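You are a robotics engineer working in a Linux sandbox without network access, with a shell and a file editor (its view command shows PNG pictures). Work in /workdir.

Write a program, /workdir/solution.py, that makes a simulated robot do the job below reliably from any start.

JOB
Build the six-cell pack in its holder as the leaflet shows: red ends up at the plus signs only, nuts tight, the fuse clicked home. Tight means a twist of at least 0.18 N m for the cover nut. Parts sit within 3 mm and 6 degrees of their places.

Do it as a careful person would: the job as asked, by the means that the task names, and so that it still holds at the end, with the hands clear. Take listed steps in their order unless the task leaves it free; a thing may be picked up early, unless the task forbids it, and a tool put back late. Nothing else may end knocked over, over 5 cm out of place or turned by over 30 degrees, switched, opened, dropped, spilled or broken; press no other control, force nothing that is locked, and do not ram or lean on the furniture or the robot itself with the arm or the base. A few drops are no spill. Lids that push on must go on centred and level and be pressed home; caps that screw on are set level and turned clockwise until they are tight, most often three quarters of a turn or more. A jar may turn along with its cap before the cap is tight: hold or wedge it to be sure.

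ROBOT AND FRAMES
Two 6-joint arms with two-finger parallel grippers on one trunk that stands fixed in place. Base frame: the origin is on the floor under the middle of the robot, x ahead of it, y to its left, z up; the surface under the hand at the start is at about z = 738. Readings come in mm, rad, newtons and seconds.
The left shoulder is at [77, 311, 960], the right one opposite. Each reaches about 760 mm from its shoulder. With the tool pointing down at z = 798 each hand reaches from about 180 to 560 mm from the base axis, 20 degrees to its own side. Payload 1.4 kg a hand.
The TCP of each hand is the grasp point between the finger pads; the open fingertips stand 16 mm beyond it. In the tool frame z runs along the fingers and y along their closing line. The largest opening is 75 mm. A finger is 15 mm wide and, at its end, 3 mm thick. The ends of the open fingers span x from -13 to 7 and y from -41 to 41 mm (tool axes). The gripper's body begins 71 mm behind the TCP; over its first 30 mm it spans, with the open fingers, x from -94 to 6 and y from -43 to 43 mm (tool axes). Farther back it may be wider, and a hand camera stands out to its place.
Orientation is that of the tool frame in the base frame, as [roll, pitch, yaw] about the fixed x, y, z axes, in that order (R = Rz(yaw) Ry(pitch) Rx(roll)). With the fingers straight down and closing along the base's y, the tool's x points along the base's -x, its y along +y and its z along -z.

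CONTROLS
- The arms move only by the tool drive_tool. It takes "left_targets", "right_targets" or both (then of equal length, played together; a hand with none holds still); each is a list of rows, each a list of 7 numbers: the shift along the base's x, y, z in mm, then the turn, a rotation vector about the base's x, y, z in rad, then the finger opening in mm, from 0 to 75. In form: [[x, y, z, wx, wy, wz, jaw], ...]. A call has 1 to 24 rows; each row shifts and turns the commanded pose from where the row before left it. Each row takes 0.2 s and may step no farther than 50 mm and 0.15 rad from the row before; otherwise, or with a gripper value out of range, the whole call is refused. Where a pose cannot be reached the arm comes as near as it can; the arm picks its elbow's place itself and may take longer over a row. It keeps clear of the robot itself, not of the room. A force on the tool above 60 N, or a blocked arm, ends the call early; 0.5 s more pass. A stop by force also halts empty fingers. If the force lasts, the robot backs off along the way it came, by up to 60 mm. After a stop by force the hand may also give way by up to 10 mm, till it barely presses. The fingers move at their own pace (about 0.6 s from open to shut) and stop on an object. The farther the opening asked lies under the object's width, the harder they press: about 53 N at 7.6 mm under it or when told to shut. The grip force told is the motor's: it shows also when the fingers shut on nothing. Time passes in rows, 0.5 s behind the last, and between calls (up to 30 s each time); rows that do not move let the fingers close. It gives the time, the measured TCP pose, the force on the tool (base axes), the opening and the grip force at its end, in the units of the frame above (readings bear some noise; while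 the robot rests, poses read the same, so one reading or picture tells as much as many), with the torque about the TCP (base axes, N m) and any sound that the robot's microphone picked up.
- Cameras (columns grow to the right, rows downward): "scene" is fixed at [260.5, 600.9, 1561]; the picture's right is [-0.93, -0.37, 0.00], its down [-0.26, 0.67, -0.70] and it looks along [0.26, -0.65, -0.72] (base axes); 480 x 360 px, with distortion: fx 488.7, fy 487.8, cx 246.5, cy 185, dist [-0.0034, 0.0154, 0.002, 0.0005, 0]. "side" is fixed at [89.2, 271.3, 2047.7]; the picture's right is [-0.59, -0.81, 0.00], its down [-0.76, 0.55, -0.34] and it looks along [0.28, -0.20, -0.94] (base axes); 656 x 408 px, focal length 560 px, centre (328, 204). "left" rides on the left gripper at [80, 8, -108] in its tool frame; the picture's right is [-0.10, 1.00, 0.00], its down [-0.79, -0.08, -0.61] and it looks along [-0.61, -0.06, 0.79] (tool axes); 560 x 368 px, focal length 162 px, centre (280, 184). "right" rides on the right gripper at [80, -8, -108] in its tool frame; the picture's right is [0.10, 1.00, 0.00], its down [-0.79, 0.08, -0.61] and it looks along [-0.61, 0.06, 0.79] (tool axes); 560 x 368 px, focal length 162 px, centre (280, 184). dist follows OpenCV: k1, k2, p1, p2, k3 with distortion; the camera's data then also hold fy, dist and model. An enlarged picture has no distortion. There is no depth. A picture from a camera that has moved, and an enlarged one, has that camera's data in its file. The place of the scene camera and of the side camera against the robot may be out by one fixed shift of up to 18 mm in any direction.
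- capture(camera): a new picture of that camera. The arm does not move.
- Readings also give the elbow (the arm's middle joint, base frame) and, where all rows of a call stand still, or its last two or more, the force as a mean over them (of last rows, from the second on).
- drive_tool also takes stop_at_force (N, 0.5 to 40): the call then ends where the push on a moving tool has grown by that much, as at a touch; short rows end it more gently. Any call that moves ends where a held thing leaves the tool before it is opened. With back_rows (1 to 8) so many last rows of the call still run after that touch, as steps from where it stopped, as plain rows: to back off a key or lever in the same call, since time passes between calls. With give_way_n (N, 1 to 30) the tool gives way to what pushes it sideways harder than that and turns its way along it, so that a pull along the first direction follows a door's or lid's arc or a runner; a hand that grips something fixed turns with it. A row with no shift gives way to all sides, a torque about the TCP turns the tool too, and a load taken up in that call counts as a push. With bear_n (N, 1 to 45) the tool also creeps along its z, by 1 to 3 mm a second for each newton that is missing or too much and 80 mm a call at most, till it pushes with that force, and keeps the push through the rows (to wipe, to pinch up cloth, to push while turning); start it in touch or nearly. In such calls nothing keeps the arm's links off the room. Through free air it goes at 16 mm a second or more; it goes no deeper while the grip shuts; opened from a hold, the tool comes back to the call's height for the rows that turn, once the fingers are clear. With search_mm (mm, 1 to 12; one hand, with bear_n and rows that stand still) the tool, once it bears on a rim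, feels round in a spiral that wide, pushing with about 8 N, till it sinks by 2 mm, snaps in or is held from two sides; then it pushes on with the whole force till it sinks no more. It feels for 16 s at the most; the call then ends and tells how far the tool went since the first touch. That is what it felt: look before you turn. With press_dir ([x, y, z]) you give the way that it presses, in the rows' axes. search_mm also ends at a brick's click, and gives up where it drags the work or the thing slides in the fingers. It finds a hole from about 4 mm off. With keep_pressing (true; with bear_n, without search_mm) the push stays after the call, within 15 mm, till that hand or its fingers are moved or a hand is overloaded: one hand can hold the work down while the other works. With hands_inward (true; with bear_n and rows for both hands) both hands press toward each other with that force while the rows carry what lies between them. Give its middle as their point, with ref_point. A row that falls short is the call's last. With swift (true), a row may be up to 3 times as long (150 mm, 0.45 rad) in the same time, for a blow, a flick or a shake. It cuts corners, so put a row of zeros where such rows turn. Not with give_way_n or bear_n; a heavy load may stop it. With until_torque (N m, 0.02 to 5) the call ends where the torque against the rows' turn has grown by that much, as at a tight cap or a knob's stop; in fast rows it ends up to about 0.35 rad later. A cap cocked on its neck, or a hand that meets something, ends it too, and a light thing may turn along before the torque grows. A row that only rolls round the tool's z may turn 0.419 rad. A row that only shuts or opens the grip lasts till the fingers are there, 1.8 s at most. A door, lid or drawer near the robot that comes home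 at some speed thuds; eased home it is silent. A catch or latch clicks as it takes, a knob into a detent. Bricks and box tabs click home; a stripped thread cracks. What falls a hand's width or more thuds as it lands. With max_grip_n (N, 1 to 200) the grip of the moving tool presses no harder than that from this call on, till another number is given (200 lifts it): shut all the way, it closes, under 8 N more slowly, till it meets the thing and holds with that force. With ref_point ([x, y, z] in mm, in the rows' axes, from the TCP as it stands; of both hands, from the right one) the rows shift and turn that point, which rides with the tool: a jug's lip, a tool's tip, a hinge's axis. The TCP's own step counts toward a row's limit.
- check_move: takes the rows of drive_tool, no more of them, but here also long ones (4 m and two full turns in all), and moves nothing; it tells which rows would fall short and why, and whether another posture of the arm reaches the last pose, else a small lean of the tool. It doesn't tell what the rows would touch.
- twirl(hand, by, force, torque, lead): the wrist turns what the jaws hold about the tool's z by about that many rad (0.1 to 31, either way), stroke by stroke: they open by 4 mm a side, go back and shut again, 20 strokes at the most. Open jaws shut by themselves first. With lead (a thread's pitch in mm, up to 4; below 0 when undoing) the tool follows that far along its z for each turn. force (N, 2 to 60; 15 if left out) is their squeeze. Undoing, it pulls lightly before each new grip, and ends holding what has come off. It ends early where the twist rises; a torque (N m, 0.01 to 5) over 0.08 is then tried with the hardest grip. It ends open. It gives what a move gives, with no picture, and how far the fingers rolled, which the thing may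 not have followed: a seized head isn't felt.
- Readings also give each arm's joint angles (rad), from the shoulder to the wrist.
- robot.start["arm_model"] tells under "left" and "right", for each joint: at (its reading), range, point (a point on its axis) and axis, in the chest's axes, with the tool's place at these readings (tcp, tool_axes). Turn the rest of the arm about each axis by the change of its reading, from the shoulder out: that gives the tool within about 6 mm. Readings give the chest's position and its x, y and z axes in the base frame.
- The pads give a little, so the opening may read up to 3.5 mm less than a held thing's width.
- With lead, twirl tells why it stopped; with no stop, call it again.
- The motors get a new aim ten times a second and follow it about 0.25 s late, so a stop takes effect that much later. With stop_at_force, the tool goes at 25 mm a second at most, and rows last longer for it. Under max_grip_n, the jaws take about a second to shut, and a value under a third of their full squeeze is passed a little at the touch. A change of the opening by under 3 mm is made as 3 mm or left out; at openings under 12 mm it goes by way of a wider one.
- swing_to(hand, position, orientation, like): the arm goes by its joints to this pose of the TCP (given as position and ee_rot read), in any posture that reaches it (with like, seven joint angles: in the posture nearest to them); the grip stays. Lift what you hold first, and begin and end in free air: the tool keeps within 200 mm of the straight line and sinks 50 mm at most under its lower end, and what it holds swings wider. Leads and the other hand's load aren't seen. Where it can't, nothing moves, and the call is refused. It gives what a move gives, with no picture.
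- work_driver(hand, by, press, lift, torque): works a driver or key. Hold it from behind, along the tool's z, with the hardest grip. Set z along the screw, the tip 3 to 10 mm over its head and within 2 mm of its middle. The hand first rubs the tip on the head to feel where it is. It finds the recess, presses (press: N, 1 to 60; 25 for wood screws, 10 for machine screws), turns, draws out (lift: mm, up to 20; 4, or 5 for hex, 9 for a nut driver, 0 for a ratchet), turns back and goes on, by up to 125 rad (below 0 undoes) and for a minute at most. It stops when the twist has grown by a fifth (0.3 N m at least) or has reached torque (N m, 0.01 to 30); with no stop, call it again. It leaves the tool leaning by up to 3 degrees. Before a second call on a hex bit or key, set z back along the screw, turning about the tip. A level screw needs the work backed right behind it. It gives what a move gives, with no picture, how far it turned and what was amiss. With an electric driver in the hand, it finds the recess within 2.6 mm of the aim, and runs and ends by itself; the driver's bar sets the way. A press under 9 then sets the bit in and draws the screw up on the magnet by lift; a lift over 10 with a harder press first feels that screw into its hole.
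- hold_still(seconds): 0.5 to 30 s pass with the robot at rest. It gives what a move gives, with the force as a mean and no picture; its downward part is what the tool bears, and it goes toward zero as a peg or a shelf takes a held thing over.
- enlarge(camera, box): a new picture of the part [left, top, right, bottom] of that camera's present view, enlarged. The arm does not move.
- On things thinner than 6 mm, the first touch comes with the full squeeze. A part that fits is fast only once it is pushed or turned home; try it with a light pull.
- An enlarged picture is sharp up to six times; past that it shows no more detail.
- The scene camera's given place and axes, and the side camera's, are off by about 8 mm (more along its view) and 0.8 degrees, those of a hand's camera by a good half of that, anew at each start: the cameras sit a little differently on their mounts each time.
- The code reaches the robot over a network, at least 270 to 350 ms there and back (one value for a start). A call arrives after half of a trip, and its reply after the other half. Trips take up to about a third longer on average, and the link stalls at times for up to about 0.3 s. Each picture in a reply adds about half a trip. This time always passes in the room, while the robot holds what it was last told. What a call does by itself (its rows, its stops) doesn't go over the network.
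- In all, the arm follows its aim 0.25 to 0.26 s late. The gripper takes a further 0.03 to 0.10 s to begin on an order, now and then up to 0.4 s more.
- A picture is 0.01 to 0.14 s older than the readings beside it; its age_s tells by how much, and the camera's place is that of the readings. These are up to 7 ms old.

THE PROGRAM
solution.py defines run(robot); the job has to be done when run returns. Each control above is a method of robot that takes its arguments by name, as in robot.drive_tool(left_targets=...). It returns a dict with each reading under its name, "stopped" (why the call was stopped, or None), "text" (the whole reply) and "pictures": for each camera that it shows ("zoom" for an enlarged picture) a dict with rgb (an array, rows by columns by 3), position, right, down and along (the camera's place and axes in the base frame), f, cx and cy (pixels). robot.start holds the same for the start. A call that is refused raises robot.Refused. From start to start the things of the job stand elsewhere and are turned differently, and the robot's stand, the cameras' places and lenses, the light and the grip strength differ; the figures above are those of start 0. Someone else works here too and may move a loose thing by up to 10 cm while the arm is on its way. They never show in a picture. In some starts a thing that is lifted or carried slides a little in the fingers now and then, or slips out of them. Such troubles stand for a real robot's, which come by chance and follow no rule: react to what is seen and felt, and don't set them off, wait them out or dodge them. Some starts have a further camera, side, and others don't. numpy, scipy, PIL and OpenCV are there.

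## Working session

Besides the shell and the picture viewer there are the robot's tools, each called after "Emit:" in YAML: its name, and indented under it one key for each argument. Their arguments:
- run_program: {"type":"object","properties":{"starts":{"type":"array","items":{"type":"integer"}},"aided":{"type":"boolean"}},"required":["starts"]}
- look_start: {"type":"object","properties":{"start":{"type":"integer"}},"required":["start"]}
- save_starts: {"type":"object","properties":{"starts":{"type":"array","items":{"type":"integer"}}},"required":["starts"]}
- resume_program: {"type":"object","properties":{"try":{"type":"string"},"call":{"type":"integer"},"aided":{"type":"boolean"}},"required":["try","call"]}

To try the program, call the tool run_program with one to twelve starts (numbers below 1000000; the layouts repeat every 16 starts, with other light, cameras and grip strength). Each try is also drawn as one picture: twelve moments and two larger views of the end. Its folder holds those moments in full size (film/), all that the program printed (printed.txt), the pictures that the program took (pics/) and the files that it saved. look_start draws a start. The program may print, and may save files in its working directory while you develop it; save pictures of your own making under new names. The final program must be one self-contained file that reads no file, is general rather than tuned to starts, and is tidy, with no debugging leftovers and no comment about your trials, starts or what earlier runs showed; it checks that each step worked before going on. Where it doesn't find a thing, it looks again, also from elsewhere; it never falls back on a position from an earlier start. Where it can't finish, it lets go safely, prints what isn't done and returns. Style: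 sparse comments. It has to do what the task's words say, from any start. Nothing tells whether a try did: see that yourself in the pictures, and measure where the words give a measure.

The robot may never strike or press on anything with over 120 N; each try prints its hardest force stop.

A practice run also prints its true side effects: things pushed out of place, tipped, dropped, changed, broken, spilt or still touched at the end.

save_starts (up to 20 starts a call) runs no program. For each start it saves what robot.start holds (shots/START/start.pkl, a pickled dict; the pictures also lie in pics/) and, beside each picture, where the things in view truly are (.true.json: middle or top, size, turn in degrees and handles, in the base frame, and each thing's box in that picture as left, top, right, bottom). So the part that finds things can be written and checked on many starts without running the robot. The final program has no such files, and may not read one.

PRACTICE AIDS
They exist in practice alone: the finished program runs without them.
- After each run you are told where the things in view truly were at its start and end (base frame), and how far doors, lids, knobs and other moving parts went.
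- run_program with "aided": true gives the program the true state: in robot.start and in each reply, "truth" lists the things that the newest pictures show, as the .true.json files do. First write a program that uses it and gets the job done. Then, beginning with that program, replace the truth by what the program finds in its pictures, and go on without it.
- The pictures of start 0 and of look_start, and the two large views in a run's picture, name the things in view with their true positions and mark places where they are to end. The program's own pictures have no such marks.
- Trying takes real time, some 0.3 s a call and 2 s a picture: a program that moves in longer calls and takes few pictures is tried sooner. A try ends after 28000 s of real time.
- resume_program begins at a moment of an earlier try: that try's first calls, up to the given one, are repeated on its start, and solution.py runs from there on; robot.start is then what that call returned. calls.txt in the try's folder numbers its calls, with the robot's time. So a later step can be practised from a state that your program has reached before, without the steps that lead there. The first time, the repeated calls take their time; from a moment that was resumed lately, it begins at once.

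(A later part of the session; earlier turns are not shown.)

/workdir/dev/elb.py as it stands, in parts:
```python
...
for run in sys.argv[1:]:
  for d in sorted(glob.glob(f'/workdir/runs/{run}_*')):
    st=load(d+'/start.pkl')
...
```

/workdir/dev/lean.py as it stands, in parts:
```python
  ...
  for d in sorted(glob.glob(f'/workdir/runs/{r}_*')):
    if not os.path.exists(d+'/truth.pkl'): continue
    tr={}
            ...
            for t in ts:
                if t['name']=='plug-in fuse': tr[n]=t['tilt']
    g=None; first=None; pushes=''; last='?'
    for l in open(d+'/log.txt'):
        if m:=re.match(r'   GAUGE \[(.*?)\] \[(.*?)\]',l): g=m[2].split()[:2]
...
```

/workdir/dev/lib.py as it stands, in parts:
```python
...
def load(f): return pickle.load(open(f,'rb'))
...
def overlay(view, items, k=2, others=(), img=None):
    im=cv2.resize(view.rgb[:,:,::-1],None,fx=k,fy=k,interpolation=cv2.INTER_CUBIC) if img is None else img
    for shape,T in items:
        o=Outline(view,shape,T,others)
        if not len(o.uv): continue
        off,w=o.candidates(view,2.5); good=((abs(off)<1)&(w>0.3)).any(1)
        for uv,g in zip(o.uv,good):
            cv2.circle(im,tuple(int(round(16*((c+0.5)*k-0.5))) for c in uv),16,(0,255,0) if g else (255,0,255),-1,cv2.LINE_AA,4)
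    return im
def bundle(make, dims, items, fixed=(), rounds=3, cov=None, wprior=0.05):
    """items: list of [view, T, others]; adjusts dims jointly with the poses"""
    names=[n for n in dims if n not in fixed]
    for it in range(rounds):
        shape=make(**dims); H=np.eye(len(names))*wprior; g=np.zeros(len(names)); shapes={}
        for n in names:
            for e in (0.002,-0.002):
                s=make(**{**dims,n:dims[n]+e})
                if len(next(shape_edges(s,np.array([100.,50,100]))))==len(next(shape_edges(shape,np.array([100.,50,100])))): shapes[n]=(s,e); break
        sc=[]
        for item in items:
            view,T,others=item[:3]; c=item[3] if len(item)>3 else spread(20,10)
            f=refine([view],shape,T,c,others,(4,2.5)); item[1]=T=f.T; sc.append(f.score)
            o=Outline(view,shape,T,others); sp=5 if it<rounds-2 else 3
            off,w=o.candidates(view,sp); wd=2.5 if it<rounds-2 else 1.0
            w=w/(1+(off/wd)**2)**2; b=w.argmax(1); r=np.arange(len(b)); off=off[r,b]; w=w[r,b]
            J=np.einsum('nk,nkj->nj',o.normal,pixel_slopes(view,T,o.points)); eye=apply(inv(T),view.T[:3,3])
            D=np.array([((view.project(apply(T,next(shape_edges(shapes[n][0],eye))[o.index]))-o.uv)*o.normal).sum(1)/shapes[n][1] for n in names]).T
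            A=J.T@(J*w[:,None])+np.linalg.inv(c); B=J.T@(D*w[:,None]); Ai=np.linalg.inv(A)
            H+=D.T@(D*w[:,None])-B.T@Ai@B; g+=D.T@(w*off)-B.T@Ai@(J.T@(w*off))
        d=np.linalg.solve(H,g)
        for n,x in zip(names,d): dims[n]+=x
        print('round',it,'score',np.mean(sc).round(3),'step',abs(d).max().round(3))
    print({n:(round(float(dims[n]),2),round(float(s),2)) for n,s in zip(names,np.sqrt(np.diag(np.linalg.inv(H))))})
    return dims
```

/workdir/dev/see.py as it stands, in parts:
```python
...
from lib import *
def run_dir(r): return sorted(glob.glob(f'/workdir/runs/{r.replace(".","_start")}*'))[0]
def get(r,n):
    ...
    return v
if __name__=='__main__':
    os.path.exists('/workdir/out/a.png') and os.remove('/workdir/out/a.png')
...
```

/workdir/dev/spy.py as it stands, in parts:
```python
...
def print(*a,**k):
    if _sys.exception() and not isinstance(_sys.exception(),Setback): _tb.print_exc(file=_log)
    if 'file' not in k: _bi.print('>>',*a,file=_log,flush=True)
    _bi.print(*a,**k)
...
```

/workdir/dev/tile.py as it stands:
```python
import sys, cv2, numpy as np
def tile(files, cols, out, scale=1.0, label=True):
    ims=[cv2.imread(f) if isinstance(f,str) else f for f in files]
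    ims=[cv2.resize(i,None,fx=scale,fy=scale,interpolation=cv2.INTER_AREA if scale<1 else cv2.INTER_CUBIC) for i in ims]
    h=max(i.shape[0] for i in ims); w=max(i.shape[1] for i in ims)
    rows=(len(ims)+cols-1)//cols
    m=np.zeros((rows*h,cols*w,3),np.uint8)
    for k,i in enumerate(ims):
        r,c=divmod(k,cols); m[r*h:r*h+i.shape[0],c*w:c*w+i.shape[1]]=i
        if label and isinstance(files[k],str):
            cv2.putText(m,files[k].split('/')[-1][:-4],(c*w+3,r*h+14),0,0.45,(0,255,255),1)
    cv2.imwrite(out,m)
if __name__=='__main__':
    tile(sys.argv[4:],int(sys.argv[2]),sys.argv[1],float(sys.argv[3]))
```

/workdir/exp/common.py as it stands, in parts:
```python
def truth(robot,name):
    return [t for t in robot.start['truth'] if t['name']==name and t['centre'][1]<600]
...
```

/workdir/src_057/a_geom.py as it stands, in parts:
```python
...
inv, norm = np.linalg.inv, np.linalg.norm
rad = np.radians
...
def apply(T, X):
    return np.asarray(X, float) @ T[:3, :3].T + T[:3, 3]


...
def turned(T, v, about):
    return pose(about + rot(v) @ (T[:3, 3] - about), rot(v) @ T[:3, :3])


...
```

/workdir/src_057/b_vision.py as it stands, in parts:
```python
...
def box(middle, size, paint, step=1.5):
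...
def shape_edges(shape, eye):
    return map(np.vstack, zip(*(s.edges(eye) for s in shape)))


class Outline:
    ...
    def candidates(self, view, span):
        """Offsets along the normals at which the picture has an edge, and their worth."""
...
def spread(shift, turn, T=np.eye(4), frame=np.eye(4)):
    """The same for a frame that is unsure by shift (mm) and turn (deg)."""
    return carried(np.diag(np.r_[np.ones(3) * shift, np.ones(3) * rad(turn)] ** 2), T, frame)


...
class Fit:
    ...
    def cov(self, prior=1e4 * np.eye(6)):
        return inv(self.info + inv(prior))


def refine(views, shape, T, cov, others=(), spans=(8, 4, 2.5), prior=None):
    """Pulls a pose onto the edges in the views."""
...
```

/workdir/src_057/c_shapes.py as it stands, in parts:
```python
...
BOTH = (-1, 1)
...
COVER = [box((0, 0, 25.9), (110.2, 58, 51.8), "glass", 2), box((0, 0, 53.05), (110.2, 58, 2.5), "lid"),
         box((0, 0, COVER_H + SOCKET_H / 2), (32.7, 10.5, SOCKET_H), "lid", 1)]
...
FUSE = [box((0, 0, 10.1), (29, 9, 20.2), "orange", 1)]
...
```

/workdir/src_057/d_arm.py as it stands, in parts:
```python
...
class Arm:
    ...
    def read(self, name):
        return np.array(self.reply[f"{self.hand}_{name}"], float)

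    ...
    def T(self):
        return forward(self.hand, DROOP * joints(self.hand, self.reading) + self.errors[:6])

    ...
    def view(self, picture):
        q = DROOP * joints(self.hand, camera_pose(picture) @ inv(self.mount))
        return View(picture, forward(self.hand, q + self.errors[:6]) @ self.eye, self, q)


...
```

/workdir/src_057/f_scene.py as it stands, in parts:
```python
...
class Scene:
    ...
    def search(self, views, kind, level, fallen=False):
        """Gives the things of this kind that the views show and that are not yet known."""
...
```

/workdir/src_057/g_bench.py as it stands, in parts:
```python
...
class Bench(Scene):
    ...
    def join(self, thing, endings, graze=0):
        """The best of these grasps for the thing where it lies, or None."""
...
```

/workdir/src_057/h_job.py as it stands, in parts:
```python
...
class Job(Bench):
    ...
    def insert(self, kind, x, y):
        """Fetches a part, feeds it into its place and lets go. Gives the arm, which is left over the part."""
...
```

View /workdir/out/a.png

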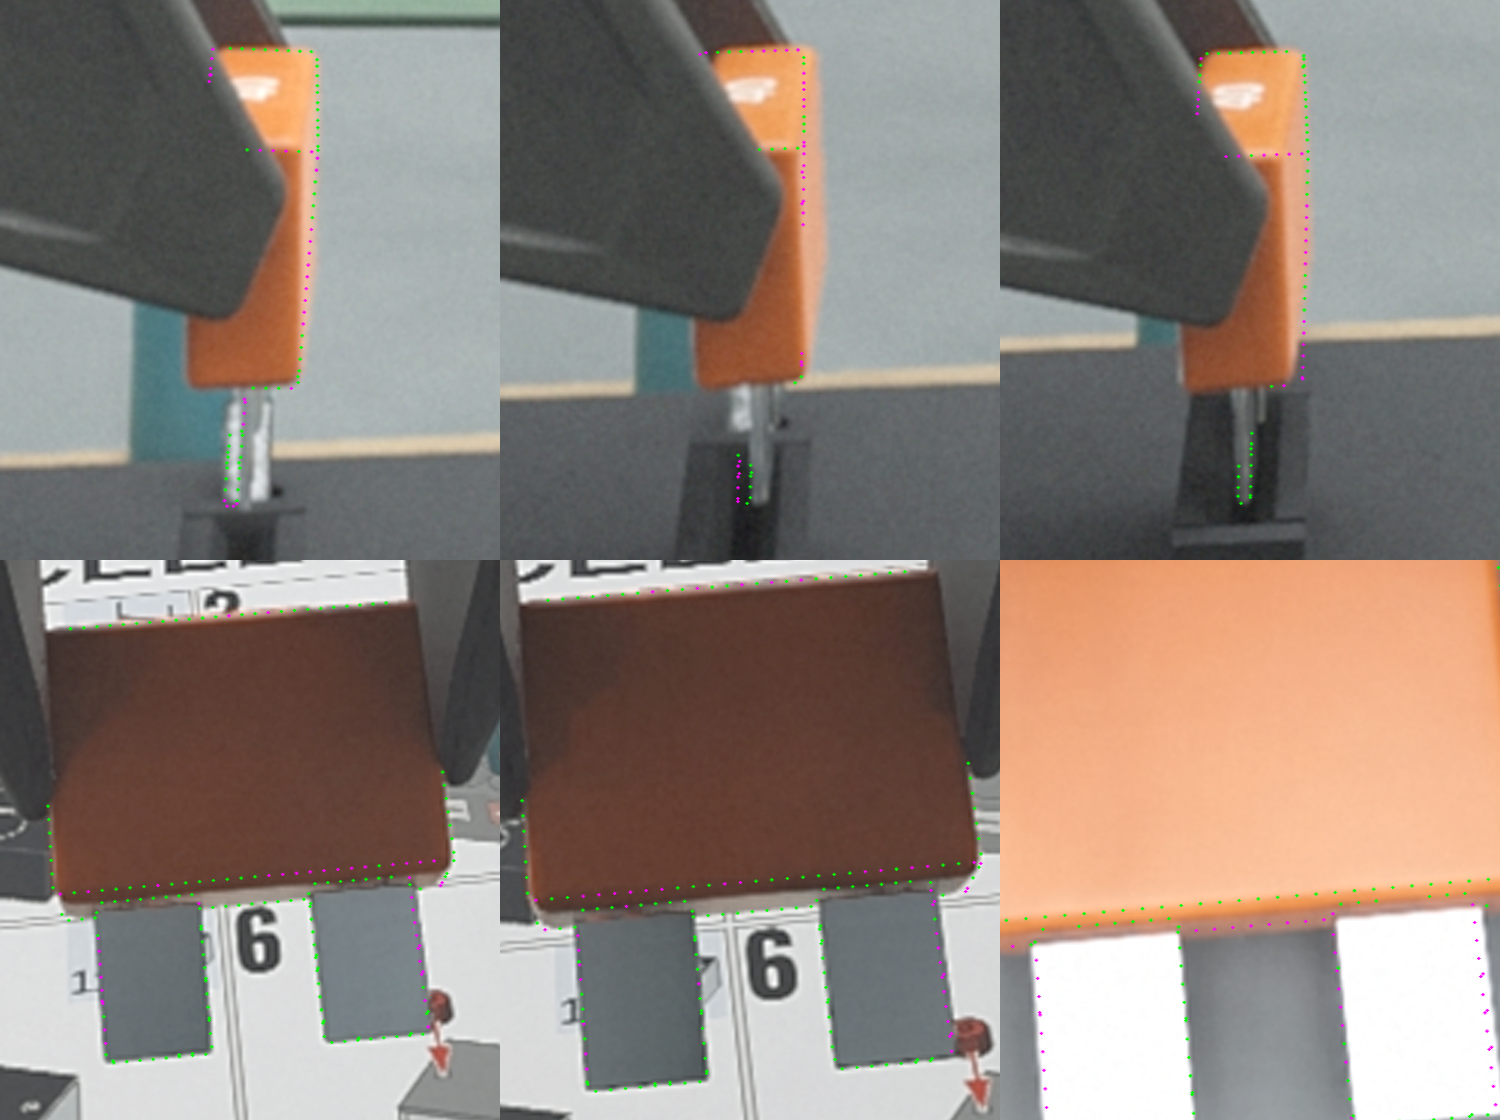

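```bash
cd /workdir && cat src/b_vision.py
```

```text
# ------------------------------------------------- shapes and model fitting

PAINT = {
    "table": (125, 125, 128), "wood": (205, 160, 122), "block": (170, 138, 88), "white": (228, 228, 228),
    "case": (74, 74, 77), "hole": (22, 22, 22), "red": (200, 52, 50), "yellow": (235, 205, 85),
    "teal": (45, 125, 140), "green": (45, 125, 75), "orange": (245, 140, 50), "brass": (150, 120, 40),
    "lid": (68, 70, 75), "glass": (125, 140, 148), "finger": (38, 38, 38), "metal": (np.nan,) * 3,
}


def tone(rgb):
    return np.log(np.asarray(rgb, np.float32) + 14.0)


class Solid:
    """A convex piece: its bounding planes, and points along the edges that are worth looking for."""

    def __init__(self, corners, paint, lines=(), step=1.5):
        self.corners = np.array(corners, float)
        planes = ConvexHull(self.corners).equations
        planes = planes[np.unique(planes.round(5), axis=0, return_index=True)[1]]
        self.normals, self.offsets = planes[:, :3], -planes[:, 3]
        self.middle = self.corners.mean(0)
        self.radius = norm(self.corners - self.middle, axis=1).max()
        self.paint = np.array(PAINT[paint], float)
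        self.points, self.tangents, self.barrel = np.zeros((0, 3)), np.zeros((0, 3)), None
        for a, b in lines:
            a, b = np.array(a, float), np.array(b, float)
            n = max(2, int(round(norm(b - a) / step)))
            self.add(a + np.outer((np.arange(n) + 0.5) / n, b - a), np.tile(unit(b - a), (n, 1)))

    def add(self, points, tangents):
        self.points, self.tangents = np.vstack([self.points, points]), np.vstack([self.tangents, tangents])

    def edges(self, eye):
        if self.barrel is None:
            return self.points, self.tangents
        x, y, r, heights = self.barrel
        to_eye = eye[:2] - (x, y)
        spread = np.arccos(min(1.0, r / max(norm(to_eye), 1e-6)))
        sides = [np.c_[np.tile((x + r * np.cos(a), y + r * np.sin(a)), (len(heights), 1)), heights]
                 for a in (heading(to_eye) - spread, heading(to_eye) + spread)]
        return np.vstack([self.points, *sides]), np.vstack([self.tangents, np.tile(EZ, (2 * len(heights), 1))])


def box(middle, size, paint, step=1.5):
    signs = np.array(list(itertools.product((-1, 1), repeat=3)))
    corners = np.array(middle) + signs * np.array(size) / 2
    thin = int(np.argmin(size))
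    lines = [(corners[i], corners[j]) for i, j in itertools.combinations(range(8), 2)
             if (signs[i] != signs[j]).sum() == 1
             and (size[thin] > 0.3 or signs[i, thin] == signs[j, thin] == np.sign(middle[thin]))]
    return Solid(corners, paint, lines, step)


def drum(x, y, r, z0, z1, paint, step=1.5, rims=(0, 1), sides=True):
    a = np.arange(24) * np.pi / 12
    solid = Solid([(x + r * np.cos(t), y + r * np.sin(t), z) for t in a for z in (z0, z1)], paint)
    a = np.linspace(0, 2 * np.pi, max(12, int(round(2 * np.pi * r / step))), endpoint=False)
    for z in np.array((z0, z1))[list(rims)]:
        solid.add(np.c_[x + r * np.cos(a), y + r * np.sin(a), 0 * a + z], np.c_[-np.sin(a), np.cos(a), 0 * a])
    if sides:
        n = max(2, int(round((z1 - z0) / step)))
        solid.barrel = (x, y, r, z0 + (z1 - z0) * (np.arange(n) + 0.5) / n)
    return solid


def spot(x, y, r, z, paint, step=1.2):
    return drum(x, y, r, z - 0.05, z + 0.05, paint, step, rims=(1,), sides=False)


def corners_of(shape):
    return np.vstack([s.corners for s in shape])


def cast(shape, T, eye, rays, grow=0.0):
    """Distance to the first hit along each unit ray, and the colour expected there."""
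    eye, rays = apply(inv(T), eye), rays @ T[:3, :3]
    depth, colour = np.full(len(rays), np.inf), np.tile(np.array(PAINT["table"], float), (len(rays), 1))
    middles, radii = np.array([s.middle for s in shape]) - eye, np.array([s.radius for s in shape]) + 2 * abs(grow)
    passing = (middles @ rays.T) ** 2 > ((middles**2).sum(1) - radii**2)[:, None]
    for i in np.flatnonzero(passing.any(1)):
        s, near = shape[i], np.flatnonzero(passing[i])
        slope = rays[near] @ s.normals.T
        t = (s.offsets + grow - s.normals @ eye) / np.where(abs(slope) < 1e-9, 1e-9, slope)
        enter = np.where(slope < 0, t, -np.inf)
        first = enter.max(1)
        hit = (first < np.where(slope >= 0, t, np.inf).min(1)) & (first > 0) & (first < depth[near])
        upward = s.normals[enter[hit].argmax(1)] @ T[2, :3]
        depth[near[hit]] = first[hit]
        colour[near[hit]] = np.outer(0.58 + 0.42 * np.clip(upward, -0.3, 1), s.paint)
    return depth, colour


def camera_pose(picture):
    U, _, V = np.linalg.svd(np.c_[picture["right"], picture["down"], picture["along"]])
    return pose(picture["position"], U @ V)


class View:
    """One picture, with the true pose of its camera."""

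    def __init__(self, picture, T, arm=None, q=None):
        self.picture, self.rgb, self.T = picture, picture["rgb"], T
        self.arm, self.q, self.tool = arm, q, arm and T @ inv(arm.eye)
        self.f = np.full(2, float(picture["f"]))
        self.centre = np.array([picture["cx"], picture["cy"]]) - 0.5
        self.size = np.array(self.rgb.shape[1::-1])

    def smooth(self):
        return cv2.GaussianBlur(self.rgb.astype(np.float32), (0, 0), 0.7)

    def shades(self):
        """Each pixel's colour against that of the grey table."""
        return tone(self.smooth) - self.arm.grey

    def project(self, X):
        c = apply(inv(self.T), X)
        return self.centre + self.f * c[..., :2] / np.maximum(c[..., 2:], 1.0)

    def rays(self, uv):
        xy = (np.asarray(uv, float) - self.centre) / self.f
        return unit(np.concatenate([xy, np.ones_like(xy[..., :1])], -1)) @ self.T[:3, :3].T

    def on_level(self, uv, z):
        d = self.rays(uv)
        return self.T[:3, 3] + d * (z - self.T[2, 3]) / np.minimum(d[..., 2:], -1e-3)

    def inside(self, uv, border=3):
        return ((uv >= border) & (uv < self.size - 1 - border)).all(-1)

    def sample(self, image, uv):
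        uv = uv.astype(np.float32)
        return cv2.remap(image, uv[..., 0], uv[..., 1], cv2.INTER_LINEAR, borderMode=cv2.BORDER_REPLICATE)


def shape_edges(shape, eye):
    return map(np.vstack, zip(*(s.edges(eye) for s in shape)))


class Outline:
    """The edges of a shape that a view should show, each with the change of colour across it.

    Faint edges may or may not show, as the light falls.
    """

    def __init__(self, view, shape, T, others=(), border=3):
        eye = view.T[:3, 3]
        points, tangents = shape_edges(shape, apply(inv(T), eye))
        X = apply(T, points)
        uv, reach = view.project(X), norm(X - eye, axis=1)
        along = view.project(X + 0.1 * tangents @ T[:3, :3].T) - uv
        keep = np.flatnonzero(view.inside(uv, border) & (norm(along, axis=1) > 0.025 * view.f[0] / reach))
        for body, at, grow in [(shape, T, -0.12), *others]:
            keep = keep[cast(body, at, eye, unit(X[keep] - eye), grow)[0] > reach[keep] - 0.3]
        cells = (uv[keep] * np.median(reach) / (0.8 * view.f)).round() @ (1, 1e4)
        keep = keep[np.sort(np.unique(cells, return_index=True)[1])]
        normal = unit(along[keep]) @ [[0, 1], [-1, 0]]
        rays = view.rays(np.vstack([uv[keep] + 1.3 * normal, uv[keep] - 1.3 * normal]))
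        depth, colour = cast(shape, T, eye, rays)
        for body, at, _ in others:
            d, c = cast(body, at, eye, rays)
            behind = (d < depth) & (d > np.tile(reach[keep], 2))
            depth[behind], colour[behind] = d[behind], c[behind]
        colour[np.isinf(depth) & (rays[:, 2] > -0.15)] = np.nan
        change = np.subtract(*np.split(tone(colour), 2))
        self.faint = norm(change, axis=1) < 0.25
        self.change = np.nan_to_num(unit(change)) * ~self.faint[:, None]
        self.points, self.uv, self.normal = points[keep], uv[keep], normal

    def match(self, change, some=slice(None)):
        """How well each measured change of colour (edges by anything by 3) suits its edge, 0 to 1."""
        size = norm(change, axis=-1)
        agree = np.einsum("n...c,nc->n...", change, self.change[some]) / (size + 1e-6)
        agree[~self.change[some].any(1)] = 0.75
        return size / (size + 0.12) * np.clip(0.25 + 0.85 * agree, 0, 1)

    def candidates(self, view, span):
        """Offsets along the normals at which the picture has an edge, and their worth."""
        steps = np.arange(-span - 2, span + 2.1, 0.5)
        line = self.uv[:, None] + steps[:, None] * self.normal[:, None]
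        side = (self.normal @ [[0, 1], [-1, 0]])[:, None]
        profile = sum(view.sample(view.smooth, line + k * side) for k in (-1.2, 0, 1.2)) / 3
        slope = norm(profile[:, 2:] - profile[:, :-2], axis=-1)
        before, here, after = slope[:, 1:-3], slope[:, 2:-2], slope[:, 3:-1]
        shades = tone(profile)
        worth = self.match(shades[:, 6:] - shades[:, :-6]) * ((here >= before) & (here > after))
        bend = np.minimum(before - 2 * here + after, -1e-6)
        return steps[3:-3] + 0.25 * np.clip((before - after) / bend, -1, 1), np.where(worth > 0.25, worth, 0)


def pixel_slopes(view, T, points):
    """How each point's pixel moves when the body is shifted and turned in its own axes."""
    M = inv(view.T) @ T
    c = apply(M, points)
    J = np.zeros((len(c), 2, 3))
    J[:, 0, 0], J[:, 1, 1] = view.f[0] / c[:, 2], view.f[1] / c[:, 2]
    J[:, :, 2] = -view.f * c[:, :2] / c[:, 2:] ** 2
    J = J @ M[:3, :3]
    return np.concatenate([J, np.cross(points[:, None], J)], axis=2)


def carried(cov, T, frame):
    """Covariance of a body's pose (own axes) that rides on a frame whose pose has covariance cov."""
    M = inv(T) @ frame
    A = np.kron(np.eye(2), M[:3, :3])
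    A[:3, 3:] = np.cross(M[:3, 3], M[:3, :3].T).T
    return A @ cov @ A.T


def spread(shift, turn, T=np.eye(4), frame=np.eye(4)):
    """The same for a frame that is unsure by shift (mm) and turn (deg)."""
    return carried(np.diag(np.r_[np.ones(3) * shift, np.ones(3) * rad(turn)] ** 2), T, frame)


def blend(estimates):
    """The likeliest pose, given several (pose, covariance) estimates of it."""
    origin = estimates[0][0]
    weights = [inv(cov) for _, cov in estimates]
    pulls = [W @ untwist(inv(origin) @ T) for W, (T, _) in zip(weights, estimates)]
    return origin @ twist(np.linalg.solve(sum(weights), sum(pulls)))


class Fit:
    """score: the share of the expected edges that were found. info: what they tell about the pose."""

    def __init__(self, T, count=0, expected=0, info=np.zeros((6, 6))):
        self.T, self.count, self.expected, self.info = T, count, expected, info
        self.score = count / max(1, expected)
        self.good = self.score > max(0.5, 0.8 - count / 80) and count > 10

    def cov(self, prior=1e4 * np.eye(6)):
        return inv(self.info + inv(prior))


def refine(views, shape, T, cov, others=(), spans=(8, 4, 2.5), prior=None):
    """Pulls a pose onto the edges in the views."""
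    prior, stiffness = T if prior is None else prior, inv(cov)
    for span in spans:
        seen = []
        for view in views:
            outline = Outline(view, shape, T, others)
            if len(outline.uv):
                J = np.einsum("nk,nkj->nj", outline.normal, pixel_slopes(view, T, outline.points))
                seen.append((J, outline.faint[:, None], *outline.candidates(view, span)))
        if not seen:
            return Fit(T)
        J, faint, offsets, worth = map(np.vstack, zip(*seen))
        worth = worth * np.where(faint, 0.7 * (span < 6), 1)
        rows, step, drift = np.arange(len(J)), np.zeros(6), untwist(inv(prior) @ T)
        for width in np.geomspace(0.6 * span, max(0.6, 0.15 * span), 8):
            miss = offsets - (J @ step)[:, None]
            weight = worth / (1 + (miss / width) ** 2) ** 2
            best = weight.argmax(1)
            miss, weight = miss[rows, best], weight[rows, best] / max(3.0, width**2)
            info = J.T @ (J * weight[:, None])
            step += np.linalg.solve(info + stiffness, J.T @ (weight * miss) - stiffness @ (drift + step))
        T = T @ twist(step)
    near = abs(miss) < np.maximum(1.0, 0.3 * norm(J[:, :3], axis=1))
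    found = (near & (worth[rows, best] > 0.3))[~faint[:, 0]]
    return Fit(T, int(found.sum()), len(found), info)


def nudged(view, T, point, shift, cov):
    """The likeliest pose that moves the pixel of one of the body's points by shift."""
    goal = view.project(apply(T, point)) + shift
    for _ in range(3):
        J = pixel_slopes(view, T, point[None])[0]
        T = T @ twist(cov @ J.T @ np.linalg.solve(J @ cov @ J.T + np.eye(2), goal - view.project(apply(T, point))))
    return T


def edge_maps(rgb, scale):
    """For each pixel: the change of colour along x and along y, and the direction of its edge (doubled)."""
    shades = cv2.GaussianBlur(tone(rgb), (0, 0), 0.75 * scale)
    gx, gy = (cv2.Sobel(shades, cv2.CV_32F, *d) * np.float32(0.3 * scale) for d in ((1, 0), (0, 1)))
    xx, xy, yy = (np.einsum("ijc,ijc->ij", a, b)[..., None] for a, b in ((gx, gx), (gx, gy), (gy, gy)))
    size = np.sqrt(xx + yy + 1e-9)
    return np.dstack([gx, gy, (xx - yy) / size, 2 * xy / size]) / (size + 0.12)


def slide(view, shape, guesses, reach, others, keep):
    """Slides each guess across the picture by up to reach (px); gives the best as (guess, point on it, shift)."""
    cell = int(reach / 16) + 1
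    reach = cell * (int(reach / cell) + 1)
    outlines = [(T, o) for T in guesses if (~(o := Outline(view, shape, T, others)).faint).sum() >= 12]
    if not outlines:
        return []
    uv = np.vstack([o.uv for _, o in outlines]).round().astype(int)
    low, size = uv.min(0), np.ptp(uv, axis=0) + 2 * reach + 1
    maps = edge_maps(cv2.getRectSubPix(view.rgb, size, low - reach + (size - 1) / 2), max(1.5, cell))
    shifts, results = np.dstack(np.meshgrid(*[np.arange(-reach, reach + 1, cell)] * 2)).reshape(-1, 2), []
    for T, outline in outlines:
        some = np.flatnonzero(~outline.faint)
        some = some[np.unique(np.linspace(0, len(some) - 1, 200).astype(int))]
        (nx, ny), change = outline.normal[some].T[..., None], outline.change[some]
        weights = np.float32(np.hstack([nx * change, ny * change, nx**2 - ny**2, 2 * nx * ny])) / len(some) ** 0.8
        score = sum(maps[y:y + 2 * reach + 1:cell, x:x + 2 * reach + 1:cell] @ w
                    for (x, y), w in zip(outline.uv[some].round().astype(int) - low, weights)).ravel()
        for _ in range(min(keep, 3)):
            k = score.argmax()
            results.append((score[k], T, outline.points.mean(0), shifts[k]))
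            score[norm(shifts - shifts[k], axis=1) < 2 + 2 * cell] = -1
    return [result[1:] for result in sorted(results, key=FIRST, reverse=True)[:keep]]


def locate(view, shape, guesses, cov, slack, others=(), keep=3):
    """The best fit among the guesses, which may be off by slack (mm)."""
    reach = slack * view.f[0] / max(40.0, apply(inv(view.T), guesses[0][:3, 3])[2])
    fits = [refine([view], shape, nudged(view, *result, cov), cov, others, (max(6.0, reach / 6), 5, 2.5), result[0])
            for result in slide(view, shape, guesses, reach, others, keep)]
    return max(fits, key=lambda f: f.score * np.sqrt(f.count), default=Fit(guesses[0]))


def agreement(view, shape, T, others):
    """The share of a shape's image that has the hue it should have."""
    uv, eye = view.project(apply(T, corners_of(shape))), view.T[:3, 3]
    uv = np.dstack(np.meshgrid(*np.linspace(uv.min(0), uv.max(0), 30).T)).reshape(-1, 2)
    depth, colour = cast(shape, T, eye, view.rays(uv))
    shown = np.isfinite(depth + colour[:, 0]) & view.inside(uv)
    for body, at, grow in others:
        shown &= cast(body, at, eye, view.rays(uv), grow)[0] > depth
    wanted, seen = (c[shown] - c[shown].mean(1, keepdims=True)
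                    for c in (tone(colour), view.sample(view.shades, uv[None])[0]))
    alike = (norm(unit(seen) - unit(wanted), axis=1) < 0.7) & (norm(seen, axis=1) > 0.2 * norm(wanted, axis=1))
    return np.where(norm(wanted, axis=1) > 0.2, alike, norm(seen, axis=1) < 0.3).sum() / max(1, shown.sum())
```

```bash
cd /workdir && cat > dev/fusefit.py <<'E'
"""collects held-fuse pictures with true tilt -> out/fuse_set.pkl"""
from see import *
import re
def truths(d):
    out={}
    with open(d+'/truth.pkl','rb') as o:
        while True:
            try: n,ts=pickle.load(o); out[n]=ts
            except EOFError: return out
rows=[]
for run in sys.argv[1:]:
  for d in sorted(glob.glob(f'/workdir/runs/{run}_*')):
    tr=truths(d); L=open(d+'/log.txt').read(); r=d[14:].replace('_start','.')
    m=re.search(r'#\d+ (l|r) plug<engage',L)
    if not m: continue
    k={True:0,False:0}
    for n in sorted({int(x) for x in re.findall(r'@(\d+) read<\w+ FUSE',L)}):
        t=[t for t in tr.get(n,[]) if t['name']=='plug-in fuse']
        own=load(f'{d}/v/{n:04d}.pkl')['hand'][0]==m[1]
        if t and k[own]<4: k[own]+=1; rows.append((r,n,own,t[0]['tilt']))
pickle.dump(rows,open('/workdir/out/fuse_set.pkl','wb')); print(len(rows),sum(r[2] for r in rows))
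E
cd dev && python fusefit.py 052 053 054 057 058; cat > fusedim.py <<'E'
from see import *
import see
def rd(r): return f'/workdir/runs/{r.replace(".","_start")}'
see.run_dir=rd
def make(w=29,t=9,h=20.2,bx=7.9,bw=7.6,bt=1,bl=11.5):
    return [box((0,0,h/2),(w,t,h),'orange',1)]+[box((bx*s,0,-bl/2),(bw,bt,bl),'metal',1) for s in BOTH]
D=[]
for r,n,own,tilt in load('/workdir/out/fuse_set.pkl'):
    v=get(r,n); f=[x for x in v.fits if x['shape'] is FUSE][-1]; c=[x for x in v.fits if x['shape'] is COVER and x['score']>0.5]
    if c: D.append(dict(r=r,n=n,own=own,tilt=tilt,v=v,T=f['T'],others=f['others'],up=c[-1]['T'][:3,2],s=f['score']))
def angles(d,T):
    y=T[:3,1]*np.sign(T[0,1]); return np.degrees(np.arcsin(-y@d['up'])),np.degrees(np.arcsin(T[:3,0]@d['up']))
def report(name,ds,Ts,sc):
    A=np.array([angles(d,T) for d,T in zip(ds,Ts)]); t=np.array([d['tilt'] for d in ds])
    b=min(np.arange(-8,8,.1),key=lambda b:abs(np.hypot(A[:,0]+b,A[:,1])-t).mean())
    print(name,len(ds),'score %.3f'%np.mean(sc),'mean lean %.1f true %.1f bias %.1f resid %.2f'%(A[:,0].mean(),t.mean(),b,abs(np.hypot(A[:,0]+b,A[:,1])-t).mean()),flush=True)
def test(name,shape,own=True):
    ds=[d for d in D if d['own']==own]; F=[refine([d['v']],shape,d['T'],spread(5,15),d['others'],(5,4,2.5)) for d in ds]
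    report(name,ds,[f.T for f in F],[f.score for f in F])
if __name__=='__main__':
    for own in (True,False):
        ds=[d for d in D if d['own']==own]; report('logged',ds,[d['T'] for d in ds],[d['s'] for d in ds]); test('same',make(),own)
    test('nominal',make(h=20,bx=8,bw=8,bl=12))
    test('nominal2',make(h=20,bx=8,bw=7.8,bl=11.8))
    ds=[d for d in D if d['own'] and d['s']>0.75 and d['tilt']>=3 and abs(angles(d,d['T'])[1])<1.5][::2]; items=[]
    for d in ds:
        a,p=angles(d,d['T']); ax=d['T'][:3,0]*np.sign(d['T'][1,0]); T=turned(d['T'],ax*rad(np.sqrt(d['tilt']**2-p*p)-a),apply(d['T'],(0,0,4)))
        items.append([d['v'],T,d['others'],spread(10,(0.05,5,5))])
    print(len(items),angles(ds[0],items[0][1]),ds[0]['tilt'])
    dims=bundle(make,dict(w=29,t=9,h=20.2,bx=7.9,bw=7.6,bt=1,bl=11.51),items,fixed=('w','bt'),rounds=5)
    test('fitted',make(**dims)); test('fitted',make(**dims),False)
E
time python fusedim.py
```

```text
Traceback (most recent call last):
  File "/workdir/dev/fusefit.py", line 13, in <module>
    tr=truths(d); L=open(d+'/log.txt').read(); r=d[14:].replace('_start','.')
  File "/workdir/dev/fusefit.py", line 6, in truths
    with open(d+'/truth.pkl','rb') as o:
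         ~~~~^^^^^^^^^^^^^^^^^^^^^
FileNotFoundError: [Errno 2] No such file or directory: '/workdir/runs/052_start70/truth.pkl'
Traceback (most recent call last):
  File "/workdir/dev/fusedim.py", line 8, in <module>
    for r,n,own,tilt in load('/workdir/out/fuse_set.pkl'):
                        ~~~~^^^^^^^^^^^^^^^^^^^^^^^^^^^^^
  File "/workdir/dev/lib.py", line 7, in load
    def load(f): return pickle.load(open(f,'rb'))
                                    ~~~~^^^^^^^^
FileNotFoundError: [Errno 2] No such file or directory: '/workdir/out/fuse_set.pkl'

real	0m0.642s
user	0m0.592s
sys	0m0.045s
```

```bash
cd /workdir/dev && sed -i "s|^    tr=truths(d); L|    if not os.path.exists(d+'/truth.pkl'): continue\n    tr=truths(d); L|" fusefit.py && python fusefit.py 052 053 054 057 058; time python fusedim.py
```

```text
336 168
logged 168 score 0.877 mean lean 1.8 true 2.1 bias -4.5 resid 1.45
same 168 score 0.879 mean lean 2.0 true 2.1 bias -4.7 resid 1.49
logged 168 score 0.811 mean lean -0.9 true 2.1 bias -0.5 resid 0.84
same 168 score 0.839 mean lean -1.2 true 2.1 bias -0.0 resid 0.92
nominal 168 score 0.895 mean lean 1.3 true 2.1 bias -2.6 resid 1.76
nominal2 168 score 0.905 mean lean 1.4 true 2.1 bias -3.0 resid 1.68
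29 (np.float64(5.947514848029748), np.float64(0.7828539272439922)) 6Traceback (most recent call last):
  File "/workdir/dev/fusedim.py", line 30, in <module>
    dims=bundle(make,dict(w=29,t=9,h=20.2,bx=7.9,bw=7.6,bt=1,bl=11.51),items,fixed=('w','bt'),rounds=5)
  File "/workdir/dev/lib.py", line 36, in bundle
    D=np.array([((view.project(apply(T,next(shape_edges(shapes[n][0],eye))[o.index]))-o.uv)*o.normal).sum(1)/shapes[n][1] for n in names]).T
                                                                           ^^^^^^^
AttributeError: 'Outline' object has no attribute 'index'

real	0m15.428s
user	0m13.312s
sys	0m1.409s
```

```bash
cd /workdir/dev && python - <<'E'
s=open('lib.py').read()
s=s.replace("eye=apply(inv(T),view.T[:3,3])\n","eye=apply(inv(T),view.T[:3,3]); P=next(shape_edges(shape,eye)); o.index=norm(P[None]-o.points[:,None],axis=2).argmin(1)\n")
open('lib.py','w').write(s)
E
sed -i 's/k\[own\]<4/k[own]<6/' fusefit.py; python fusefit.py 052 053 054 057 058; time python fusedim.py
```

```text
502 251
logged 251 score 0.885 mean lean 1.6 true 2.5 bias -4.7 resid 1.42
same 251 score 0.886 mean lean 1.7 true 2.5 bias -4.8 resid 1.43
logged 251 score 0.800 mean lean -0.9 true 2.5 bias -0.7 resid 1.09
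same 251 score 0.812 mean lean -1.2 true 2.5 bias -0.2 resid 1.08
nominal 251 score 0.904 mean lean 1.1 true 2.5 bias -3.2 resid 1.75
nominal2 251 score 0.912 mean lean 1.2 true 2.5 bias -3.7 resid 1.66
61 (np.float64(5.947514848029748), np.float64(0.7828539272439922)) 6
round 0 score 0.853 step 0.42
round 1 score 0.908 step 0.175
round 2 score 0.92 step 0.11
round 3 score 0.923 step 0.044
round 4 score 0.926 step 0.036
{'t': (8.36, 0.04), 'h': (20.78, 0.02), 'bx': (8.04, 0.01), 'bw': (7.99, 0.01), 'bl': (11.66, 0.02)}
fitted 251 score 0.933 mean lean 2.5 true 2.5 bias -5.9 resid 1.82
fitted 251 score 0.817 mean lean -1.0 true 2.5 bias -0.5 resid 1.12
real	0m34.857s
user	0m31.988s
sys	0m1.987s
```

```bash
cd /workdir/dev && cat > /tmp/s.py <<'E'
import sys; sys.path.insert(0,'/workdir/dev')
from fusedim import *
for r,g in itertools.groupby(D,lambda d:d['r']):
    g=list(g); o=[d for d in g if d['own']]; w=[d for d in g if not d['own']]
    print(r,' | '.join('%d: %.1f %.1f p%.1f'%(a['tilt'],angles(a,a['T'])[0],angles(b,b['T'])[0],angles(a,a['T'])[1]) for a,b in list(zip(o,w))[:5:2]))
E
python /tmp/s.py
```

```text
052.200 6: -6.8 -5.8 p0.8 | 1: -2.1 1.1 p-0.3 | 4: 0.2 2.9 p-0.2
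052.201 2: -7.9 -4.8 p-0.1 | 4: -2.1 2.9 p0.4 | 5: -1.7 2.8 p0.5
052.202 3: 1.6 -2.0 p0.9 | 2: 2.9 -2.2 p-0.2 | 3: 2.9 -1.1 p0.2
052.203 1: 3.3 0.2 p0.6 | 3: 2.5 -2.4 p0.4 | 3: 2.8 -2.2 p-0.2
052.205 1: 2.3 -3.1 p0.2 | 2: 2.9 -1.7 p0.0 | 3: 2.3 -2.3 p0.1
052.207 1: 1.9 -0.1 p-0.5 | 1: 2.8 -2.1 p0.1 | 3: 2.0 -0.3 p-0.5
052.208 0: 3.2 1.4 p-0.4 | 3: 1.6 -2.6 p-0.4 | 3: 1.5 -1.5 p-0.3
052.209 1: 4.7 1.3 p-0.2 | 3: 3.1 -2.0 p-0.5 | 4: 1.1 -2.0 p-0.2
052.210 2: 3.2 -1.2 p0.9 | 3: 1.8 -2.2 p0.5 | 3: 1.1 -1.2 p0.9
052.62 2: 2.0 -3.6 p-0.3 | 3: 2.1 -1.9 p-0.6 | 4: 1.6 -1.4 p-0.5
053.215 2: 2.6 -2.7 p0.8 | 2: 3.3 -1.8 p0.3 | 4: 1.8 -1.5 p-0.4
053.216 2: 0.9 -2.7 p0.4 | 2: 1.3 1.3 p0.0 | 3: 0.9 -0.3 p0.0
053.217 1: 5.0 -2.1 p-0.4 | 3: 0.7 -2.5 p1.3 | 2: 1.9 -2.1 p-0.5
053.218 2: 1.9 -1.0 p0.6 | 2: 2.0 -1.6 p0.2 | 3: 1.8 -1.9 p0.3
053.219 3: 1.9 -4.1 p-0.2 | 3: 2.6 -2.2 p-0.3 | 3: 1.9 -1.9 p-0.2
053.221 1: 2.4 -1.9 p-0.8 | 3: 2.0 -1.7 p-0.7 | 4: 1.2 -0.7 p-0.8
053.222 2: 0.0 -1.1 p0.9 | 2: 3.3 -1.5 p0.4 | 4: 1.2 -1.6 p0.4
054.211 1: 4.2 0.8 p0.0 | 2: 2.6 -0.5 p-0.5 | 4: 1.7 -1.3 p0.3
054.212 0: 2.2 -0.0 p-0.2 | 2: 1.1 -1.4 p-0.1 | 2: 0.9 -1.9 p-0.3
054.223 1: 2.9 -3.3 p-0.2 | 1: 3.9 -1.1 p-0.6 | 2: 3.1 -1.7 p-0.8
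054.224 3: 1.8 -2.3 p0.5 | 3: 2.3 -0.1 p-0.2 | 4: -0.7 -2.1 p-0.7
054.225 1: 3.8 1.3 p0.4 | 3: 2.0 -1.0 p-0.3 | 5: 0.1 -1.8 p-0.0
054.226 2: 0.8 -1.0 p-0.3 | 1: 3.6 -0.5 p0.4 | 1: 4.6 -0.6 p0.2
054.227 1: 4.1 -0.2 p-0.4 | 2: 2.2 -1.5 p-0.2 | 3: 1.5 -1.7 p-0.3
054.228 1: 2.9 0.1 p0.4 | 1: 4.4 -0.7 p-0.0 | 3: 2.7 -1.9 p0.1
054.231 2: 2.3 -1.8 p0.4 | 3: 2.2 -2.4 p-0.2 | 4: 1.6 -1.5 p0.3
054.232 3: -9.9 -2.7 p0.6 | 3: -2.1 2.1 p0.0 | 3: -1.8 0.9 p-0.6
054.233 1: 2.9 -2.5 p-1.1 | 4: 2.0 -1.9 p-0.2 | 5: 0.3 -1.5 p-0.1
054.234 1: 3.1 -0.5 p-0.0 | 3: 2.7 -1.3 p0.1 | 4: 1.2 -0.9 p0.6
057.240 4: 0.8 -4.2 p0.0 | 3: 2.3 -1.6 p-0.3 | 3: 3.4 -1.6 p-0.4
057.241 2: 0.1 -1.7 p0.5 | 2: 1.9 -0.9 p-0.2 | 3: 1.8 -1.2 p0.6
057.242 0: 4.4 0.5 p-1.0 | 1: 3.9 -1.0 p0.1 | 1: 4.5 -0.9 p-0.5
057.244 3: 0.0 -1.5 p-3.8 | 1: -0.1 -1.0 p-1.1 | 0: 0.0 0.2 p-0.0
057.247 2: 2.3 -2.9 p0.2 | 2: 2.6 -1.4 p0.2 | 4: 1.5 -1.8 p-0.3
057.248 3: 3.2 -2.9 p-1.1 | 3: 2.6 -1.6 p0.4 | 5: 0.7 -1.5 p0.1
057.249 2: 0.2 -3.5 p0.5 | 0: 4.4 -1.2 p-0.2 | 0: 5.1 -1.0 p-0.6
058.1005 1: 0.6 0.6 p-0.6 | 0: -0.2 -0.6 p-1.4 | 1: 0.3 -2.0 p-0.7
058.275 1: 3.5 0.1 p-0.0 | 3: 3.8 -1.7 p-1.0 | 4: 2.2 -2.0 p0.4
058.285 3: 2.1 -2.2 p1.3 | 1: 3.7 -0.9 p-0.0 | 1: 3.1 -0.6 p-0.3
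058.291 2: 2.9 2.6 p0.1 | 4: 2.0 -0.6 p0.2 | 4: 2.6 1.0 p1.3
058.301 4: -2.6 3.2 p-0.1 | 4: -2.6 2.5 p0.2 | 2: -3.9 0.7 p0.0
058.317 5: -1.2 4.4 p-0.4 | 1: -6.3 0.9 p-1.3 | 1: -6.0 1.2 p-0.9
```

```bash
cd /workdir/dev && cat > /tmp/s.py <<'E'
import sys; sys.path.insert(0,'/workdir/dev')
from fusedim import *
for r,g in itertools.groupby(D,lambda d:d['r']):
    g=list(g); o=[d for d in g if d['own']]; w=[d for d in g if not d['own']]
    for a,b in zip(o,w):
        p=angles(a,a['T'])[1]; s=np.sign(np.mean([angles(x,x['T'])[0] for x in w[1:]])) if a is not o[0] else np.sign(angles(b,b['T'])[0])
        a['true']=b['true']=s*np.sqrt(max(0,a['tilt']**2-p*p))
D[:]=[d for d in D if 'true' in d and d['r'] not in('058.291','053.216')]
def test(name,shape):
    out=name
    for own in True,False:
        ds=[d for d in D if d['own']==own]; F=[refine([d['v']],shape,d['T'],spread(5,15),d['others'],(5,4,2.5)) for d in ds]
        e=np.array([angles(d,f.T)[0]-d['true'] for d,f in zip(ds,F)]); sd=[np.degrees(np.sqrt(f.cov(spread(10,5))[3,3])) for f in F]
        out+=' | score %.3f err %.2f rms %.2f claimed %.2f'%(np.mean([f.score for f in F]),np.median(e),np.sqrt((e**2).mean()),np.median(sd))
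    print(out,flush=True)
def make2(w=29,t=9,h=20.2,bx=7.9,bw=7.6,bt=1,bl=11.5,z=0):
    return [box((0,0,h/2),(w,t,h),'orange',1)]+[box((bx*s,0,-bl/2),(bw,bt,bl),'metal',1) for s in BOTH]
if __name__=='__main__':
    test('same',make()); items=[]
    for d in D[::2]:
        if d['s']<0.75: continue
        a,p=angles(d,d['T']); ax=d['T'][:3,0]*np.sign(d['T'][1,0]); T=turned(d['T'],ax*rad(d['true']-a),apply(d['T'],(0,0,4)))
        items.append([d['v'],T,d['others'],spread(10,(0.03,5,5))])
    for d in D[1::4]:
        if d['s']<0.75: continue
        a,p=angles(d,d['T']); ax=d['T'][:3,0]*np.sign(d['T'][1,0]); T=turned(d['T'],ax*rad(d['true']-a),apply(d['T'],(0,0,4)))
        items.append([d['v'],T,d['others'],spread(10,(0.03,5,5))])
    dims=bundle(make,dict(w=29,t=9,h=20.2,bx=8,bw=8,bt=1,bl=11.8),items,fixed=('w',),rounds=6)
    test('fitted',make(**dims))
E
time python /tmp/s.py
```

```text
same | score 0.889 err 4.81 rms 5.10 claimed 0.94 | score 0.817 err 0.36 rms 1.48 claimed 4.09Traceback (most recent call last):
  File "/tmp/s.py", line 28, in <module>
    dims=bundle(make,dict(w=29,t=9,h=20.2,bx=8,bw=8,bt=1,bl=11.8),items,fixed=('w',),rounds=6)
  File "/workdir/dev/lib.py", line 33, in bundle
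    off,w=o.candidates(view,sp); wd=2.5 if it<rounds-2 else 1.0
          ~~~~~~~~~~~~^^^^^^^^^
  File "/workdir/src/b_vision.py", line 187, in candidates
    profile = sum(view.sample(view.smooth, line + k * side) for k in (-1.2, 0, 1.2)) / 3
              ~~~^^^^^^^^^^^^^^^^^^^^^^^^^^^^^^^^^^^^^^^^^^^^^^^^^^^^^^^^^^^^^^^^^^^
  File "/workdir/src/b_vision.py", line 187, in <genexpr>
    profile = sum(view.sample(view.smooth, line + k * side) for k in (-1.2, 0, 1.2)) / 3
                  ~~~~~~~~~~~^^^^^^^^^^^^^^^^^^^^^^^^^^^^^^
  File "/workdir/src/b_vision.py", line 138, in sample
    return cv2.remap(image, uv[..., 0], uv[..., 1], cv2.INTER_LINEAR, borderMode=cv2.BORDER_REPLICATE)
           ~~~~~~~~~^^^^^^^^^^^^^^^^^^^^^^^^^^^^^^^^^^^^^^^^^^^^^^^^^^^^^^^^^^^^^^^^^^^^^^^^^^^^^^^^^^
cv2.error: OpenCV(4.12.0) /io/opencv/modules/imgproc/src/imgwarp.cpp:1703: error: (-215:Assertion failed) !_map1.empty() in function 'remap'


real	0m14.484s
user	0m12.487s
sys	0m1.707s
```

```bash
cd /workdir/dev && cp /tmp/s.py fusetrue.py && sed -i "s/dict(w=29,t=9,h=20.2,bx=8,bw=8,bt=1,bl=11.8),items,fixed=('w',)/dict(w=29,t=9,h=20.2,bx=8,bw=8,bt=1,bl=11.8),items,fixed=('w','bt')/; s/        items.append(\[d\['v'\],T/        if abs(a-d['true'])<8: items.append([d['v'],T/; s/spread(10,(0.03,5,5))/spread(3,(0.03,1,1))/" fusetrue.py && time python fusetrue.py
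```

```text
same | score 0.889 err 4.81 rms 5.10 claimed 0.94 | score 0.817 err 0.36 rms 1.48 claimed 4.09Traceback (most recent call last):
  File "/workdir/dev/fusetrue.py", line 28, in <module>
    dims=bundle(make,dict(w=29,t=9,h=20.2,bx=8,bw=8,bt=1,bl=11.8),items,fixed=('w','bt'),rounds=6)
  File "/workdir/dev/lib.py", line 33, in bundle
    off,w=o.candidates(view,sp); wd=2.5 if it<rounds-2 else 1.0
          ~~~~~~~~~~~~^^^^^^^^^
  File "/workdir/src/b_vision.py", line 187, in candidates
    profile = sum(view.sample(view.smooth, line + k * side) for k in (-1.2, 0, 1.2)) / 3
              ~~~^^^^^^^^^^^^^^^^^^^^^^^^^^^^^^^^^^^^^^^^^^^^^^^^^^^^^^^^^^^^^^^^^^^
  File "/workdir/src/b_vision.py", line 187, in <genexpr>
    profile = sum(view.sample(view.smooth, line + k * side) for k in (-1.2, 0, 1.2)) / 3
                  ~~~~~~~~~~~^^^^^^^^^^^^^^^^^^^^^^^^^^^^^^
  File "/workdir/src/b_vision.py", line 138, in sample
    return cv2.remap(image, uv[..., 0], uv[..., 1], cv2.INTER_LINEAR, borderMode=cv2.BORDER_REPLICATE)
           ~~~~~~~~~^^^^^^^^^^^^^^^^^^^^^^^^^^^^^^^^^^^^^^^^^^^^^^^^^^^^^^^^^^^^^^^^^^^^^^^^^^^^^^^^^^
cv2.error: OpenCV(4.12.0) /io/opencv/modules/imgproc/src/imgwarp.cpp:1703: error: (-215:Assertion failed) !_map1.empty() in function 'remap'


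real	0m13.900s
user	0m12.404s
sys	0m1.470s
```

```bash
cd /workdir/dev && python - <<'E'
s=open('lib.py').read()
s=s.replace("            off,w=o.candidates(view,sp); wd","            if not len(o.uv): continue\n            off,w=o.candidates(view,sp); wd")
open('lib.py','w').write(s)
E
time python fusetrue.py
```

```text
same | score 0.889 err 4.81 rms 5.10 claimed 0.94 | score 0.817 err 0.36 rms 1.48 claimed 4.09
round 0 score 0.833 step 0.059
round 1 score 0.836 step 0.027
round 2 score 0.839 step 0.013
round 3 score 0.84 step 0.012
round 4 score 0.839 step 0.017
round 5 score 0.84 step 0.007
{'t': (9.02, 0.02), 'h': (20.28, 0.01), 'bx': (8.11, 0.0), 'bw': (8.06, 0.01), 'bl': (11.79, 0.01)}
fitted | score 0.927 err 3.46 rms 4.60 claimed 1.05 | score 0.815 err 0.47 rms 1.61 claimed 4.07
real	0m44.413s
user	0m42.907s
sys	0m1.488s
```

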